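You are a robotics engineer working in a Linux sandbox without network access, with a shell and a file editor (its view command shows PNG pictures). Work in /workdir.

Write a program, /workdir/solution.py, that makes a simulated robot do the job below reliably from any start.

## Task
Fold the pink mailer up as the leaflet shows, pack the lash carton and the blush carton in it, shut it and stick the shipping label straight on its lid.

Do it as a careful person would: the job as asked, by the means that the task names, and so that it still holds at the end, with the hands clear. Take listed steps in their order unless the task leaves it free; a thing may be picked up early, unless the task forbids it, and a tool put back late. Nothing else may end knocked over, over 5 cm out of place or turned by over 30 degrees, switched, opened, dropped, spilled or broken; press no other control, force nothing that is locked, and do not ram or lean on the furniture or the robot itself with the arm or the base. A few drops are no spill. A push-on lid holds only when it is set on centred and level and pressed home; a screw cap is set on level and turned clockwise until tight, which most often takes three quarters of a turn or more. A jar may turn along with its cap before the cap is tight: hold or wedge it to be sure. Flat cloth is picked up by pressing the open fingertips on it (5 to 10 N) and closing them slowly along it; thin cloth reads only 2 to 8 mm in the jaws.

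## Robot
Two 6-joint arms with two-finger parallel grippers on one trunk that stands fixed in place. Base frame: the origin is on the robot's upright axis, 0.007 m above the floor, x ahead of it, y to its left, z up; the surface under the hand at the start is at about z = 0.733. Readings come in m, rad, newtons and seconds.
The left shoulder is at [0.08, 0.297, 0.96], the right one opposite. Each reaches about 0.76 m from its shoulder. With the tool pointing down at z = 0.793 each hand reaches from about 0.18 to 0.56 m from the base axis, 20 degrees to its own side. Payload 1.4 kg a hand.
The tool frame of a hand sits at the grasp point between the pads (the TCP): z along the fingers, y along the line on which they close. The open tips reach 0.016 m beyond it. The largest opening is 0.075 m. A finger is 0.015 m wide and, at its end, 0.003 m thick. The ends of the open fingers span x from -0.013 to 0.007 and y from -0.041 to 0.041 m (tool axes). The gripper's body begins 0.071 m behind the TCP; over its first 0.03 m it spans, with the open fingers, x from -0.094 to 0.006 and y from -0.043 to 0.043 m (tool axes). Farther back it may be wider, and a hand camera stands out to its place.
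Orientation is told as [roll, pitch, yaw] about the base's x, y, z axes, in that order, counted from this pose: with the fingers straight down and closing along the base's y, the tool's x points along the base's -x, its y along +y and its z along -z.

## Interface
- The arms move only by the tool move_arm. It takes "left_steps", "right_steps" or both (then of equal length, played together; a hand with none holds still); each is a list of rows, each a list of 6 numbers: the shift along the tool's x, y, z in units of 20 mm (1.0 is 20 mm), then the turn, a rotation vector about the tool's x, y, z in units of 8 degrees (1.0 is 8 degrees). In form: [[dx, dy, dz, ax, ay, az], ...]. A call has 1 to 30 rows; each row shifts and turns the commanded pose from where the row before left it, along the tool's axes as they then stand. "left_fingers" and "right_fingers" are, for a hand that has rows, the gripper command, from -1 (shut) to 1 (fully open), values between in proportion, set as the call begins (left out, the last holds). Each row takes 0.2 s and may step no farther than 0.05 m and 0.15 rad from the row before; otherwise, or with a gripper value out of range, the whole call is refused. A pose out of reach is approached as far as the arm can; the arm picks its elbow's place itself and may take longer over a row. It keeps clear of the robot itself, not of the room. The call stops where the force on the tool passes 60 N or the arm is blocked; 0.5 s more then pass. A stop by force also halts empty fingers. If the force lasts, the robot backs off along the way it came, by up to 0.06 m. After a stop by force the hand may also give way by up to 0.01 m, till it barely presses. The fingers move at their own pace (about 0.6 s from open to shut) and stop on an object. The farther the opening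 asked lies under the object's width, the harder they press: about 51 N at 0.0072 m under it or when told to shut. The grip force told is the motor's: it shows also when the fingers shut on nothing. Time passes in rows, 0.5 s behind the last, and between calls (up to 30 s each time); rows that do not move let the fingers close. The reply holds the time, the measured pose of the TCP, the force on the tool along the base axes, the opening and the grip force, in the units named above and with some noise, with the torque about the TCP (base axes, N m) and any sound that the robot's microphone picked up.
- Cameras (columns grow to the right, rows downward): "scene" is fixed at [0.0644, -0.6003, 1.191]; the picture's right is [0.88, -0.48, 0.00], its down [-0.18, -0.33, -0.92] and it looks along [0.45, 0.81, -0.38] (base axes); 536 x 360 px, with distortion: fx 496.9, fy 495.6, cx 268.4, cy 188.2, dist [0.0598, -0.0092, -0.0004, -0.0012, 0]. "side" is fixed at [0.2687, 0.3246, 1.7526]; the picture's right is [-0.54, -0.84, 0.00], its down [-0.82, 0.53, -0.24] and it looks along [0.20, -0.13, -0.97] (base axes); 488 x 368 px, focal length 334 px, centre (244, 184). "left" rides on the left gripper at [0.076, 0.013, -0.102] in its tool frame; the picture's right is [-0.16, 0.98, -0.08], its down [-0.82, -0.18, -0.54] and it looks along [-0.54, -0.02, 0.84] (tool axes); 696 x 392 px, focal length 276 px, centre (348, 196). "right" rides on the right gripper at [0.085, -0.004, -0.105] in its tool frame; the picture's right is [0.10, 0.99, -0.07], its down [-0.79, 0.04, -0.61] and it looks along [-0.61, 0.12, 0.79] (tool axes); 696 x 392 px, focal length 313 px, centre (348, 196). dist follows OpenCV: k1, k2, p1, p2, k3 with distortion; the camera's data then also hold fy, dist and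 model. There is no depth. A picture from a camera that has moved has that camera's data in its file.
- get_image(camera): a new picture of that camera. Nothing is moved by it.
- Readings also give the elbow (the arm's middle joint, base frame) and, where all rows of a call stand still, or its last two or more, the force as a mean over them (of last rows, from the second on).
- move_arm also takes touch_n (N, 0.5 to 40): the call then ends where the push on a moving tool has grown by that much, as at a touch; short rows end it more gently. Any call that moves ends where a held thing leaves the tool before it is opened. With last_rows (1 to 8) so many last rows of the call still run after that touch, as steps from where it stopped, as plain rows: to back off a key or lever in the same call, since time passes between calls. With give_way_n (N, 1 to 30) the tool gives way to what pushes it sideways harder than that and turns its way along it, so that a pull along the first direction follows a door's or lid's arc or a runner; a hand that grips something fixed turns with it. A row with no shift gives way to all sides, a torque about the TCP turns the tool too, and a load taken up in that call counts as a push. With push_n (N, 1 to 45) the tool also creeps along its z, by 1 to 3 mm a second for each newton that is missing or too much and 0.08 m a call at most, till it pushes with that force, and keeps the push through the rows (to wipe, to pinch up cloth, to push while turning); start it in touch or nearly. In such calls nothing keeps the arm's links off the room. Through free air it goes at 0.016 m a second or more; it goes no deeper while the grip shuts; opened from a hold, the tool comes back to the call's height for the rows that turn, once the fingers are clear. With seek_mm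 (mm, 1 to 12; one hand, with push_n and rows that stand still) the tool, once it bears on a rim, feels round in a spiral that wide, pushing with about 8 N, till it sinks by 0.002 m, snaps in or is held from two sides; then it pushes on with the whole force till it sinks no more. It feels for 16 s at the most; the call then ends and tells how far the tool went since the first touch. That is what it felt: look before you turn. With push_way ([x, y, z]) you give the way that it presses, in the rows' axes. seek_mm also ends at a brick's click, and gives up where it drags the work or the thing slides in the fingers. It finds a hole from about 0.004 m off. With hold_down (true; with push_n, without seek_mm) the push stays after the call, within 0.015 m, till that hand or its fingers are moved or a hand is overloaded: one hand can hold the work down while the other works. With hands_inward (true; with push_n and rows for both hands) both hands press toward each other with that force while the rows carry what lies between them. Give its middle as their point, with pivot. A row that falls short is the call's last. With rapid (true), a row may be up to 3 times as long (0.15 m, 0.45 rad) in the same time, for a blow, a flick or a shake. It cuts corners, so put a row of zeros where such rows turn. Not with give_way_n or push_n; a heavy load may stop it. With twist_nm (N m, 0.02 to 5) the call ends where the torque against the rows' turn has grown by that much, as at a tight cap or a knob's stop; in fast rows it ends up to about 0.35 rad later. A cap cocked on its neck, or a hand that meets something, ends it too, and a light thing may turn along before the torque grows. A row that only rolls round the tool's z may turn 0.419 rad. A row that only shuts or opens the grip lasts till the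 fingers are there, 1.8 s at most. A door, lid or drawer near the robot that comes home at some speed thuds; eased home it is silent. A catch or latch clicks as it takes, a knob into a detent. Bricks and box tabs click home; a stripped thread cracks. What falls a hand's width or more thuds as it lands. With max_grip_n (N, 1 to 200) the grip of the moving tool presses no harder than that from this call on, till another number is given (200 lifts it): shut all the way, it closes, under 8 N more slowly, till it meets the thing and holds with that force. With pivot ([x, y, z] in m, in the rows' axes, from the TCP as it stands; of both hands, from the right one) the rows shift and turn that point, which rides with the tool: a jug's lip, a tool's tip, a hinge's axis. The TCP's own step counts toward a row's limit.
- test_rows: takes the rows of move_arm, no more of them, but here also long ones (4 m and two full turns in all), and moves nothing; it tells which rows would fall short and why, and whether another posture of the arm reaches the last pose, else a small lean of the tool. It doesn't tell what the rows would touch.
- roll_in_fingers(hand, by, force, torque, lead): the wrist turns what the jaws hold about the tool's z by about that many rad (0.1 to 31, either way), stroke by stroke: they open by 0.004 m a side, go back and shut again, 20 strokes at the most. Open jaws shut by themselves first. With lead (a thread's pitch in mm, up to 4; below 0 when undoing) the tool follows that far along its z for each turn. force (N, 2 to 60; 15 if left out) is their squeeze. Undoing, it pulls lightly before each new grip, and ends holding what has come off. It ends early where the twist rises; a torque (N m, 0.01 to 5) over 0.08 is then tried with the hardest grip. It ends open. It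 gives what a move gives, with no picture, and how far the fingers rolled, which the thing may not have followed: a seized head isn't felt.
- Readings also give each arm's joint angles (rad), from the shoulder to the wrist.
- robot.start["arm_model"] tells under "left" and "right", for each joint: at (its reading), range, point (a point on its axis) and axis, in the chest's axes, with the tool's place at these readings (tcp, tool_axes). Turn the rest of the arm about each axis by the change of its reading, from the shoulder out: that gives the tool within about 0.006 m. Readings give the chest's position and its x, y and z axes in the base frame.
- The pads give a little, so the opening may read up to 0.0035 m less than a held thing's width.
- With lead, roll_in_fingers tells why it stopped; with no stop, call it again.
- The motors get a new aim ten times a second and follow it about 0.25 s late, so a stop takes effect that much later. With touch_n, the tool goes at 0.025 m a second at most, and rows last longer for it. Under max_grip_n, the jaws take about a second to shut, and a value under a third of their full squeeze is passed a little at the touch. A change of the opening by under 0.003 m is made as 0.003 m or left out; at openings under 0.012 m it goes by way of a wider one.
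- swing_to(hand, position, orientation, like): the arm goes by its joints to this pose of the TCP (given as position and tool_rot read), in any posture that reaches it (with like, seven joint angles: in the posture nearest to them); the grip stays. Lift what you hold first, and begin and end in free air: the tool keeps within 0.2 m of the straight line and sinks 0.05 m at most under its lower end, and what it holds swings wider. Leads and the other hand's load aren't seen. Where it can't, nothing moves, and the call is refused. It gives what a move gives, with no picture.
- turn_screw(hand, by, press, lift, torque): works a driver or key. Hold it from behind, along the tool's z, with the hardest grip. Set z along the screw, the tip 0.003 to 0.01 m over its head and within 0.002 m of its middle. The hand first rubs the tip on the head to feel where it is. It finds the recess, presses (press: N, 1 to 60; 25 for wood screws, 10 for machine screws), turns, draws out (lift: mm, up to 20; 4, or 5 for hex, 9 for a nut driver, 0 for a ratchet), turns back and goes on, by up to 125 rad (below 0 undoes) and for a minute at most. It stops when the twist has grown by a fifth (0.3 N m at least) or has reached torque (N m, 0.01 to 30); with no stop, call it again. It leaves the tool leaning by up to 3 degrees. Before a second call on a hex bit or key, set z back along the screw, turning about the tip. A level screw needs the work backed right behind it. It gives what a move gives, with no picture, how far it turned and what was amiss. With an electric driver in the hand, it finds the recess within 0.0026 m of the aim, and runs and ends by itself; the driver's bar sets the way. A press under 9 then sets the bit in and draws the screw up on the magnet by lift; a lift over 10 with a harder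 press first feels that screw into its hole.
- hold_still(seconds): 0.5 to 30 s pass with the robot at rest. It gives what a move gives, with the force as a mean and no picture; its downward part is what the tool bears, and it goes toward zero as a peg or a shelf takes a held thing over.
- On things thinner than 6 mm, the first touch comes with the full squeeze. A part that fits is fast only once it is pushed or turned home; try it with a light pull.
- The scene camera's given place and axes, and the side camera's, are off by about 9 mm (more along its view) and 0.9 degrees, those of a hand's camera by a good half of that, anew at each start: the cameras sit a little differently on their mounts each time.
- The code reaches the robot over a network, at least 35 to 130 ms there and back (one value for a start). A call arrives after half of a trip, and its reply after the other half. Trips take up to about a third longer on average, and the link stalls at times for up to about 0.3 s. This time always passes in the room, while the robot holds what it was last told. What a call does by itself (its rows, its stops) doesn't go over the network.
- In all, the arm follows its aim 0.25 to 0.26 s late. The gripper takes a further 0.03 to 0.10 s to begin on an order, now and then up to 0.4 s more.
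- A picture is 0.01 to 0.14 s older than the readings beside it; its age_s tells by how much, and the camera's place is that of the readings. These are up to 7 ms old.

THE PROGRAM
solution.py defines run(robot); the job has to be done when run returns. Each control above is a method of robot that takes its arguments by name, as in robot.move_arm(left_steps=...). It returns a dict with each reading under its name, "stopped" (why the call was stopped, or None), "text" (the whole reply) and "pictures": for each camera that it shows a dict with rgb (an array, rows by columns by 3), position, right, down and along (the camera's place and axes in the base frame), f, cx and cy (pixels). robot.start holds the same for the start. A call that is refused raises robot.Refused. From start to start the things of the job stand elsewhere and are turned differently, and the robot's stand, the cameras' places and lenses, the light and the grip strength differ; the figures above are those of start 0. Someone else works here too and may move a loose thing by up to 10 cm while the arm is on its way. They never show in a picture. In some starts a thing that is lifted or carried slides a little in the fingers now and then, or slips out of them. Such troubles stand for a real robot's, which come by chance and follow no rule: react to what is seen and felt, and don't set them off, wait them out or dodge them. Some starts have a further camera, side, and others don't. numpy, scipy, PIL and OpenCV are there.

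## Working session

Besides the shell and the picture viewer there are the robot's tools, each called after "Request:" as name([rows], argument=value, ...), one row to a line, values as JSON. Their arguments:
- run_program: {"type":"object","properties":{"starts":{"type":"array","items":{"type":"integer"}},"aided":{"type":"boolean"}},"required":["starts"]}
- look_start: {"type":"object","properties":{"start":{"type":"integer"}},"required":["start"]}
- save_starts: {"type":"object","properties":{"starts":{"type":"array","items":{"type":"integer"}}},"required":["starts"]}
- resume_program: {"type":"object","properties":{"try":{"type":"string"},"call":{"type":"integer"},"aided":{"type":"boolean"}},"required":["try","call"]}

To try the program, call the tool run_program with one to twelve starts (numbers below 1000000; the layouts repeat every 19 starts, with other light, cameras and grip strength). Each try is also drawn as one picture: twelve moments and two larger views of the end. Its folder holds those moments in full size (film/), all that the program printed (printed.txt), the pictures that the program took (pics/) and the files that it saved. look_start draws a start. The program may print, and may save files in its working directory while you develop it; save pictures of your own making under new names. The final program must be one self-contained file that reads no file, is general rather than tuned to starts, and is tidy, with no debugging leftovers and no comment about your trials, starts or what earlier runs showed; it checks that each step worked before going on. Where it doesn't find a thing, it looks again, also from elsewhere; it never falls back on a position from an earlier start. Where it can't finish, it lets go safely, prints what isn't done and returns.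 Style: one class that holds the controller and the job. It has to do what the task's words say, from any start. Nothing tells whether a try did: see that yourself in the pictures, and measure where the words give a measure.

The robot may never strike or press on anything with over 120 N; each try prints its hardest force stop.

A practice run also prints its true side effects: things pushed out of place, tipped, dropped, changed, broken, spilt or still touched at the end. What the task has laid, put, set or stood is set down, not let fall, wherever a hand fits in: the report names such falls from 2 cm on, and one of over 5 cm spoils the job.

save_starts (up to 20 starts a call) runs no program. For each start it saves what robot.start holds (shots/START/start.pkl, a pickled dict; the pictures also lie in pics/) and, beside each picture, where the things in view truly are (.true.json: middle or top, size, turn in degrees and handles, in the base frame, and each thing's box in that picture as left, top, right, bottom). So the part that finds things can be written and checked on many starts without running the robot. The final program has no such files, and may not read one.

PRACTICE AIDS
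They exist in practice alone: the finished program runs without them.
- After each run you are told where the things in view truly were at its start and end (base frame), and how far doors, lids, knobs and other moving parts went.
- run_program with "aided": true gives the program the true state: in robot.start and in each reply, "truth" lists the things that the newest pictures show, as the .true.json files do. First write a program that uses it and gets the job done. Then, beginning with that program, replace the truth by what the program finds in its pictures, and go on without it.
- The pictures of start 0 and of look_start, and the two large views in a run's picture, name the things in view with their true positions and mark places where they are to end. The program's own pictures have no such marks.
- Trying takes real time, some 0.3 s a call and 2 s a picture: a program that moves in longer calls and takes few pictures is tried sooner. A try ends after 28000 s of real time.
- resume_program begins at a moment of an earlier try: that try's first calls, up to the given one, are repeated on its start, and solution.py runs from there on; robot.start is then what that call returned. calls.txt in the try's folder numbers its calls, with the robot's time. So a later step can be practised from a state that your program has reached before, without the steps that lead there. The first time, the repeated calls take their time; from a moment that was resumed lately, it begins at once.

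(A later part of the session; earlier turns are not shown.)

```bash
cd /workdir && cat >> src/e_fold.py <<'E'
    def fold_ear(self, hand, wall):
        way, name = 1 if wall == "back" else -1, f"left {wall} ear"
        first, last = ((46, 60, -172), (38, 24, -174)) if way > 0 else ((22, 19, -110), (20, 36, -110))

        def point(angle, pull=0, gap=4, up=0):
            frame = folded({wall: self.angles[wall], name: angle})[name]
            lean, heading, camera = (np.interp(angle, (0, 135), pair) for pair in zip(first, last))
            return self.near(hand, carry(frame, (-95 - 35, way * 88, -gap)) + [0, 0, up], slant(lean, heading), slant(90, camera), frame[:3, :3] @ [0, 0, pull])
        self.move(fingers={hand: 0}, speed=200, **{hand: [self.near(hand, (-200, way * 75, 70), slant(*first[:2]), slant(90, first[2])), self.near(hand, (-175, way * 84, 35), slant(*first[:2]), slant(90, first[2])), point(0, gap=20)]}); status(self, "at", hand)
        self.move(speed=100, **{hand: [point(a, 2.5) for a in (15, 40, 65, 90)]}); status(self, 90, hand)
        self.move(speed=100, **{hand: [point(115, 2.5), point(140, 3.5), point(142, 3.5), point(142, 3.5)]}); status(self, 140, hand); snap(self, "t")
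        self.move(**{hand: [point(120, 1.5), point(95, 0.5), point(70), point(60, gap=14)]}); status(self, "off", hand)
        self.let_go(hand, (-70, 0, 30))

    def roll_side(self, hand):
        arc = self.by_edge(hand, -98.2, 0)
        self.prise(hand, arc, 131, 26)

        def point(outer, inner, radius, pull, lean, gap):
            frame = folded({"left outer": outer, "left top": inner / 2, "left inner": inner / 2})["left inner"]
            return self.near(hand, carry(frame, (-168 - radius, -12, -3)), slant(lean, 0) + [0, 0.45, 0], push=frame[:3, :3] @ [0, 0, pull], pad=(-gap / 2, 0, 0))
        self.move(**{hand: [point(8, 0, 80, 0, 35, 0), point(4, 0, 72, 0, 40, 0), point(4.5, 0, 50, 0, 40, 0), point(15, 0, 35, 1, 40, 0)]}); status(self, "under", hand)
        self.move(**{hand: [point(a, 12, 35, 1.8, 40 - a / 4, 0) for a in (30, 50, 70, 90)]}); status(self, "up", hand); snap(self, "f")
        self.move(fingers={hand: 64}, **{hand: [point(90, 12, 37, 1.8, 18, g) for g in (10, 37, 64)]}); status(self, "open", hand)
        self.move(**{hand: [point(90, a, 42, 4, 18, 64) for a in (30, 55)]}); status(self, 55, hand); snap(self, "f")
        self.move(**{hand: [point(90, a, 42, 4, 12, 64) for a in (80, 105)]}); status(self, 105, hand); snap(self, "f")
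        astride = lambda z, gap, press=0: self.near(hand, (-100 + gap / 2, -12, z), (0, 0.45, -1), push=(0, 0, -press))
        for z, gap in ((42, 46), (34, 36), (27, 24), (22, 10)):
            self.move(fingers={hand: gap * (gap > 10)}, **{hand: [astride(z, gap, 3)] * 2}); status(self, gap, hand); snap(self, "f")
        self.move(fingers={hand: 40}, **{hand: [astride(22, 10)] * 2 + [astride(100, 10)]}); status(self, "off", hand)

E
python3 - <<'E'
p='/workdir/dev/e10.py'; s=open(p).read()
s=s.replace("j.box[2,3]=j.table\n","j.box[2,3]=j.table; j.angles=true_angles(j.robot.T)\n",1)
s+='''    def hold(h):
        j.move(speed=250,**{k:[j.shifted(k,(0,0,0)),j.shifted(k,(0,0,90)),j.stand_by(k)] for k in SIDE}); relocate(j)
        j.hold_down(h,-20,-5,slant(28,55),slant(90,-92),20,90); status(j,'hold',h)
    yield 'hold',lambda:hold('right')
    yield 'lears',lambda:(j.fold_ear('left','back'),j.fold_ear('left','front'))
    yield 'lside',lambda:j.roll_side('left')
'''
open(p,'w').write(s)
E
./build.sh dev/e10.py dev/chain.py && python3 rep.py back n=9 | cut -c1-220
```

```text
[2 94.5] seen box[ 0 -0 -0] -0 bw=71 fw=79 lbe=17 lfe=18 | R.tip>right_inner:15
[3 98.2] hold r[22 -5 6] F[ 0 1 21] w0.0 box[-0 0 -0] 0 bw=71 fw=79 lbe=17 lfe=18 | R.tip>floor:21
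[4 98.2] seen box[-0 0 -0] 0 bw=71 fw=79 lbe=17 lfe=18 | 
[5 101.9] at l[-144 95 32] F[-6 -2 4] w0.0 box[ 0 0 -0] -0 bw=66 fw=79 lbe=18 lfe=18 | R.tip>floor:21 L.fing>left_back_ear:3
[6 103.4] 90 l[-105 37 42] F[-4 -1 -2] w0.0 box[ 0 0 -0] -0 bw=82 fw=79 lbe=83 lfe=18 | R.tip>floor:21 L.fing>left_back_ear:5 R.fin>lid:0 L.tip>left_back_ear:3
[7 104.7] 140 l[-75 53 45] F[-4 -4 1] w0.0 box[ 0 0 -0] -0 bw=62 fw=79 lbe=138 lfe=18 | R.tip>floor:21 L.tip>left_back_ear:3
[8 106.0] off l[-122 45 39] F[3 2 0] w0.0 box[ 0 0 -0] -0 bw=72 fw=79 lbe=74 lfe=18 | R.tip>floor:21 L.tip>left_back_ear:2
[10 111.2] at l[-132 -85 29] F[-3 -2 2] w0.0 box[ 0 0 -0] -0 bw=71 fw=79 lbe=73 lfe=18 | R.tip>floor:21
[11 112.7] 90 l[-121 -39 37] F[-12 -7 6] w0.0 box[ 1 1 -0] -0 bw=71 fw=98 lbe=73 lfe=41 | R.tip>floor:21 L.fing>left_front_ear:5 L.tip>left_front_ear:10
[12 114.0] 140 l[-105 -46 34] F[-14 -3 9] w0.0 box[ 8 5 -0] -1 bw=71 fw=98 lbe=73 lfe=43 | R.tip>floor:32 L.tip>left_front_ear:8 L.fing>left_front_ear:15
[13 115.3] off l[-124 -43 35] F[ 3 2 -0] w0.0 box[ 8 5 -0] -1 bw=72 fw=89 lbe=73 lfe=26 | R.tip>floor:21 L.fing>left_front_ear:13 L.tip>left_front_ear:1
[15 116.8] seen box[ 8 5 -0] -1 bw=71 fw=79 lbe=73 lfe=18 | R.tip>floor:21 L.tip>left_front_ear:1
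[17 121.2] V False l[-187 -3 55] F[-1 -1 -1] w0.0 box[-0 -0 -0] 0 bw=71 fw=79 lbe=73 lfe=18 | R.tip>floor:21 L.tip>table:4 L.tip>left_inner:6
[19 124.8] under l[-200 -9 27] F[-2 3 -2] w0.0 box[-0 -0 -0] -0 bw=71 fw=79 lbe=73 lfe=18 | R.tip>floor:21
[20 126.9] up l[-88 -14 110] F[-4 -3 -0] w0.0 box[-0 -0 -0] -0 bw=71 fw=79 lbe=73 lfe=18 | R.tip>floor:21
[21 128.0] open l[-114 -15 99] F[3 3 0] w64.0 box[-0 -0 -0] -0 bw=71 fw=79 lbe=73 lfe=18 | R.tip>floor:21
[22 128.9] 55 l[-92 -23 82] F[-3 -2 1] w64.0 box[-0 -0 -0] -0 bw=71 fw=79 lbe=73 lfe=18 | R.tip>floor:21
[23 129.8] 105 l[-97 -19 44] F[-1 1 2] w64.0 box[-0 -0 -0] -0 bw=71 fw=79 lbe=73 lfe=18 | R.tip>floor:21
[24 130.9] 46 l[-83 -18 34] F[-4 -2 0] w46.0 box[-0 -0 -0] -0 bw=71 fw=79 lbe=73 lfe=18 | R.tip>floor:21
[25 131.8] 36 l[-84 -18 28] F[1 0 2] w36.0 box[-0 -0 -0] -0 bw=71 fw=79 lbe=73 lfe=18 | R.tip>floor:21
[26 132.7] 24 l[-89 -19 21] F[ 2 -0 2] w24.0 box[-0 -0 -0] -0 bw=71 fw=79 lbe=73 lfe=18 | R.tip>floor:21
[27 133.6] 10 l[-97 -19 16] F[2 0 1] w0.0 box[-0 -0 -0] -0 bw=71 fw=79 lbe=73 lfe=18 | R.tip>floor:21
[28 135.1] off l[-95 -14 97] F[-0 -1 -2] w40.0 box[-0 -0 -0] -0 bw=71 fw=79 lbe=73 lfe=18 | R.tip>floor:21
[29 135.1] seen box[-0 -0 -0] -0 bw=71 fw=79 lbe=73 lfe=18 | 
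took 3 s
```

```bash
cd /workdir && cat > dev/e13.py <<'E'
def experiment(j,tag):
    h='left'; arc=j.by_edge(h,-98.2,0); length=131; top=26
    j.move(fingers={h:0},speed=200,left=[arc(length+8,0,3,z=z) for z in (60,8)]); status(j,'a',h)
    path = [arc(length + 8, 0, 3, 0, -4)] + [arc(length + 4, 0, 3, 3, -4), arc(length, 0, 3, 6, -4), arc(length, 0, 3, 5.5, -1)]
    path += [arc(length, a, 3 - 0.4 * a, 5.5, 1.6 * min(1, a / 13)) for a in np.array([0, 0.1, 0.25, 0.5, 0.75, 1]) * top]
    for p in path: j.move(speed=100,left=[p]); status(j,'p',h)
E
./build.sh dev/e13.py && python3 rep.py lears n=9 | sed 's/bw=.*lfe=18//' | cut -c1-220
```

```text
[1 118.6] a l[-235  1 10] F[1 1 1] w0.0 box[-0 -0 -0] -0  | R.tip>floor:21
[2 119.3] p l[-236 -1  0] F[1 1 4] w0.0 box[-0 -0 -0] -0  | R.tip>floor:21 L.tip>table:4
[3 120.0] p l[-231 -0  0] F[-3 -0 4] w0.0 box[-0 -0 -0] -0  | L.tip>table:17 R.tip>floor:21 L.tip>left_inner:3
[4 120.7] p l[-231 -0  0] F[-8 -2 4] w0.0 box[-0 -0 -0] -0  | L.tip>table:4 R.tip>floor:21 L.tip>left_inner:5
[5 121.4] p l[-231  0  0] F[-7 -1 1] w0.0 box[-0 -0 -0] -0  | L.tip>table:3 R.tip>floor:21 L.tip>left_inner:6
[6 122.1] p l[-231  0  0] F[-6 -1 0] w0.0 box[-0 -0 -0] -0  | R.tip>floor:21 L.tip>left_inner:6
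[7 122.8] p l[-231 -0  4] F[-7 -1 -2] w0.0 box[-0 -0 -0] -0  | R.tip>floor:21 L.tip>left_inner:6
[8 123.5] p l[-230 -0 13] F[-7 -1 -1] w0.0 box[-0 -0 -0] -0  liw=3 low=3 lwt=3 | R.tip>floor:21 L.tip>left_inner:6
[9 124.2] p l[-228 -0 28] F[-7 -1 -1] w0.0 box[-0 -0 -0] -0  liw=6 low=6 lwt=6 | R.tip>floor:21 L.tip>left_inner:6
[10 124.9] p l[-223 -0 41] F[-7 -1 -1] w0.0 box[-0 -0 -0] -0 bw=71 fw=78 lbe=73 lfe=19 liw=9 low=9 lwt=9 | R.tip>floor:21 L.tip>left_inner:5
[11 125.6] p l[-187 -3 55] F[-1 -2 -1] w0.0 box[-0 -0 -0] -0  | R.tip>floor:20 L.tip>left_inner:2
took 1 s
```

```bash
cd /workdir && python3 - <<'E'
p='src/e_fold.py'; s=open(p).read()
s=s.replace('''        arc = self.by_edge(hand, -98.2, 0)
        self.prise(hand, arc, 131, 26)
''','''        edge = lambda x, z, lean, inward=0, lift=0: self.near(hand, (x, 0, z), slant(lean, 0), push=(inward, 0, lift))
        self.move(fingers={hand: 0}, speed=200, **{hand: [edge(-237, 60, 5), edge(-237, 8, 5)]})
        self.move(speed=80, **{hand: [edge(-237, 0, 5, 0, -4)] * 2 + [edge(-233, 0, 5, 3, -4), edge(-230, 0, 5, 6, -4), edge(-230, 0, 5, 5, -1), edge(-230, 0, 5, 5),
                                      edge(-230, 6, 5, 5, 0.3), edge(-229, 16, 7, 5, 0.5), edge(-225, 36, 12, 5, 0.5)]}); status(self, "lift", hand)
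        self.move(speed=80, **{hand: [edge(-218, 52, 20, 5), edge(-200, 56, 28, 3)]}); status(self, "under", hand)
''')
a=s.index('        self.move(**{hand: [point(8, 0, 80'); b=s.index('        self.move(**{hand: [point(a, 12, 35')
s=s[:a]+s[b:]
s=s.replace("for a in (30, 50, 70, 90)]}); status(self, \"up\"","for a in (35, 50, 70, 90)]}); status(self, \"up\"")
s=s.replace("((22, 19, -110), (20, 36, -110))","((30, 55, -165), (30, 10, -165))").replace("(-95 - 35, way * 88, -gap)","(-95 - 39, way * (82 + 6 * way), -gap)").replace("frame[:3, :3] @ [0, 0, pull])\n        self.move(fingers={hand: 0}, speed=200, **{hand: [self.near(hand, (-200","frame[:3, :3] @ [pull / 4, 0, pull])\n        self.move(fingers={hand: 0}, speed=200, **{hand: [self.near(hand, (-200")
open(p,'w').write(s)
E
./build.sh dev/e10.py dev/chain.py && python3 rep.py hold n=9 | sed 's/R.tip>floor:2.//; s/box.-*0 -*0 -*0. -*0//' | tail -19 | cut -c1-220
```

```text
[4 106.1] off l[-124 41 40] F[3 2 0] w0.0 box[ 0 0 -0] -0 bw=72 fw=79 lbe=73 lfe=18 |  L.tip>left_back_ear:2
[6 109.5] at l[-137 -82 17] F[-4 -1 3] w0.0 box[ 0 0 -0] -0 bw=71 fw=79 lbe=72 lfe=18 | 
[7 111.0] 90 l[-114 -34 26] F[-10 -9 8] w0.0 box[ 3 4 -0] -2 bw=71 fw=97 lbe=72 lfe=50 |  L.fing>left_front_ear:15 L.tip>left_front_ear:7
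[8 112.3] 140 l[-102 -33 25] F[-15 -3 11] w0.0 box[13 9 -0] -3 bw=71 fw=96 lbe=72 lfe=55 | R.tip>floor:38 L.fing>left_front_ear:18
[9 113.6] off l[-127 -35 24] F[ 2 3 -1] w0.0 box[13 9 -0] -3 bw=72 fw=81 lbe=72 lfe=25 |  L.fing>left_front_ear:15
[11 115.1] seen box[13 9 -0] -3 bw=71 fw=79 lbe=72 lfe=23 | 
[13 120.9] lift l[-225 -0 35] F[-4 0 -1] w0.0  bw=71 fw=79 lbe=72 lfe=23 liw=7 low=8 lwt=8 |  L.tip>table:4 L.tip>left_inner:6
[14 122.2] under l[-194  1 61] F[-3 1 1] w0.0  bw=72 fw=79 lbe=72 lfe=23 lwt=6 |  L.tip>left_inner:7
[15 124.5] up l[-88 -14 109] F[-3 -3 -0] w0.0  bw=71 fw=79 lbe=72 lfe=23 lwt=6 | 
[16 125.6] open l[-114 -15 99] F[3 3 0] w64.0  bw=71 fw=79 lbe=72 lfe=23 lwt=6 | 
[17 126.5] 55 l[-91 -23 81] F[-3 -2 1] w64.0  bw=71 fw=79 lbe=72 lfe=23 lwt=6 | 
[18 127.4] 105 l[-96 -19 44] F[-1 1 2] w64.0  bw=71 fw=79 lbe=72 lfe=23 lwt=6 | 
[19 128.5] 46 l[-83 -19 34] F[-4 -2 0] w46.0  bw=71 fw=79 lbe=72 lfe=23 lwt=6 | 
[20 129.4] 36 l[-84 -19 28] F[1 0 2] w36.0  bw=71 fw=79 lbe=72 lfe=23 lwt=6 | 
[21 130.3] 24 l[-89 -19 21] F[ 2 -0 2] w24.0  bw=71 fw=79 lbe=72 lfe=23 lwt=6 | 
[22 131.2] 10 l[-96 -19 15] F[2 0 1] w0.0  bw=71 fw=79 lbe=72 lfe=23 lwt=6 | 
[23 132.7] off l[-95 -14 97] F[-0 -1 -2] w40.0  bw=71 fw=79 lbe=72 lfe=23 lwt=6 | 
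[24 132.7] seen  bw=71 fw=79 lbe=72 lfe=23 lwt=6 | 
took 3 s
```

```bash
cd /workdir && python3 - <<'E'
p='src/e_fold.py'; s=open(p).read()
a=s.index('        edge = lambda x, z, lean'); b=s.index('        def point(outer, inner')
s=s[:a]+'''        def arc(radius, angle, lean, inward=0, lift=0, z=0):
            outer = min(angle / 3, 11)
            frame = folded({"left outer": outer, "left top": (angle - outer) * 0.6, "left inner": (angle - outer) * 0.4})["left inner"]
            push = np.array([inward, 0, lift]) * np.interp(angle, (5, 30), (1, 1.6))
            return self.near(hand, carry(frame, (-98.2 - radius, 0, 0)) + [0, 0, z], slant(lean, 0), push=frame[:3, :3] @ push)
        self.prise(hand, arc, 131, 62)

'''+s[b:]
s=s.replace('        self.move(**{hand: [point(a, 12, 35','''        self.move(**{hand: [point(10, 0, 80, 0, 35, 0), point(4, 0, 72, 0, 40, 0), point(4.5, 0, 52, 0, 40, 0), point(15, 0, 38, 1, 40, 0)]}); status(self, "under", hand)
        self.move(**{hand: [point(a, 12, 35''')
open(p,'w').write(s)
E
sed -i 's/hold_down(h,-20,-5,/hold_down(h,-20,-20,/' dev/e10.py
cat > m.sh <<'E'
#!/bin/bash
cd /workdir; ./build.sh dev/e10.py dev/chain.py && python3 rep.py "$@" | sed 's/[LR].tip>floor:[12].//; s/box. *-*0 -*0 -*0. -*0//' | cut -c1-230
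E
chmod +x m.sh; ./m.sh back n=9 | tail -21
```

```text
[6 103.4] 90 l[-105 35 43] F[-4 0 -3] w0.0  bw=83 fw=79 lbe=83 lfe=18 |  L.fing>left_back_ear:5 L.tip>left_back_ear:3
[7 104.7] 140 l[-77 55 46] F[-4 -4 1] w0.0  bw=62 fw=79 lbe=137 lfe=18 |  L.tip>left_back_ear:3
[8 106.0] off l[-124 41 40] F[3 2 0] w0.0  bw=72 fw=79 lbe=73 lfe=18 |  L.tip>left_back_ear:2
[10 109.4] at l[-137 -82 17] F[-4 -1 3] w0.0  bw=71 fw=79 lbe=72 lfe=18 | 
[11 110.9] 90 l[-108 -32 27] F[-8 -8 6] w0.0 box[ 3 4 -0] -3 bw=71 fw=92 lbe=72 lfe=70 |  L.fing>left_front_ear:7 L.tip>left_front_ear:2 R.slider>front:4
[12 112.2] 140 l[-81 -39 21] F[-7 -0 3] w0.0 box[ 9 5 -0] -4 bw=71 fw=71 lbe=72 lfe=140 |  R.slider>front:4 L.fing>left_front_ear:16 R.fin>front:2 L.tip>left_front_ear:6
[13 113.5] off l[-125 -36 25] F[ 3 2 -1] w0.0 box[ 9 5 -0] -4 bw=71 fw=79 lbe=72 lfe=75 |  L.tip>left_front_ear:3 L.fing>left_front_ear:1
[15 115.0] seen box[ 9 5 -0] -4 bw=71 fw=79 lbe=72 lfe=74 | 
[17 121.2] V False l[-157 -10 55] F[-3 -6 -0] w0.0  bw=70 fw=79 lbe=72 lfe=74 lwt=5 |  L.tip>table:4 L.tip>left_inner:8
[19 125.0] under l[-229 -3 18] F[-9 1 -1] w0.0 box[ 2 1 -0] -1 bw=71 fw=79 lbe=72 lfe=74 liw=4 lwt=9 |  L.tip>left_inner:9
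[20 126.9] up l[-88 -14 109] F[-3 -3 -0] w0.0 box[ 2 1 -0] -1 bw=71 fw=79 lbe=72 lfe=74 lwt=8 |  L.tip>left_inner:8
[21 128.0] open l[-114 -15 99] F[3 3 0] w64.0 box[ 2 1 -0] -1 bw=71 fw=79 lbe=72 lfe=74 lwt=8 | 
[22 128.9] 55 l[-91 -23 81] F[-3 -2 1] w64.0 box[ 2 1 -0] -1 bw=71 fw=79 lbe=72 lfe=74 lwt=8 | 
[23 129.8] 105 l[-96 -19 44] F[-1 1 2] w64.0 box[ 2 1 -0] -1 bw=71 fw=79 lbe=72 lfe=74 lwt=8 | 
[24 130.9] 46 l[-83 -19 34] F[-4 -2 0] w46.0 box[ 2 1 -0] -1 bw=71 fw=79 lbe=72 lfe=77 lwt=8 | 
[25 131.8] 36 l[-85 -18 28] F[1 0 2] w36.0 box[ 2 1 -0] -1 bw=71 fw=80 lbe=72 lfe=81 lwt=8 |  L.pad>left_front_ear:0
[26 132.7] 24 l[-90 -19 22] F[ 1 -0 2] w24.0 box[ 2 1 -0] -1 bw=71 fw=81 lbe=72 lfe=82 lwt=8 |  L.pad>left_front_ear:0
[27 133.6] 10 l[-94 -17 20] F[2 1 4] w2.4 box[ 2 1 -0] -1 bw=71 fw=82 lbe=72 lfe=89 lwt=8 |  L.pad>left_front_ear:18
[28 135.1] off l[-95 -13 97] F[-0 -1 -2] w40.0 box[ 2 1 -0] -1 bw=71 fw=79 lbe=72 lfe=74 lwt=8 | 
[29 135.1] seen box[ 2 1 -0] -1 bw=71 fw=79 lbe=72 lfe=74 lwt=8 | 
took 3 s
```

```bash
cd /workdir && ls && wc -l src/*.py dev/*.py *.py
```

```text
__pycache__
build.sh
des.py
dev
dry.py
geo.py
kin_t.py
last.sh
lib.py
m.sh
mont.py
opt.py
pics
rep.py
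runs
shots
solution.py
src
st
start0
t1.py
t10.py
t11.py
t12.py
t13.py
t14.py
t15.py
t2.py
t3.py
t4.py
t5.py
t6.py
t7.py
t8.py
t9.py
tab.py
v
   289 src/a_head.py
   131 src/b_core.py
   147 src/c_calib.py
   156 src/e_fold.py
    58 dev/base0.py
     6 dev/chain.py
    83 dev/devlib.py
    15 dev/e1.py
    21 dev/e10.py
    30 dev/e11.py
    19 dev/e12.py
     6 dev/e13.py
    20 dev/e2.py
    37 dev/e3.py
    29 dev/e4.py
    27 dev/e5.py
    17 dev/e6.py
    23 dev/e7.py
    27 dev/e8.py
    19 dev/e9.py
    29 dev/kin.py
     1 dev/none.py
    57 dev/vis0.py
    29 des.py
    24 dry.py
    19 geo.py
    22 kin_t.py
   806 lib.py
    17 mont.py
    59 opt.py
   154 rep.py
   833 solution.py
    32 t1.py
    22 t10.py
     4 t11.py
    19 t12.py
    11 t13.py
    21 t14.py
    12 t15.py
    27 t2.py
    24 t3.py
    22 t4.py
    20 t5.py
    11 t6.py
    36 t7.py
    12 t8.py
    10 t9.py
    16 tab.py
  3509 total
```

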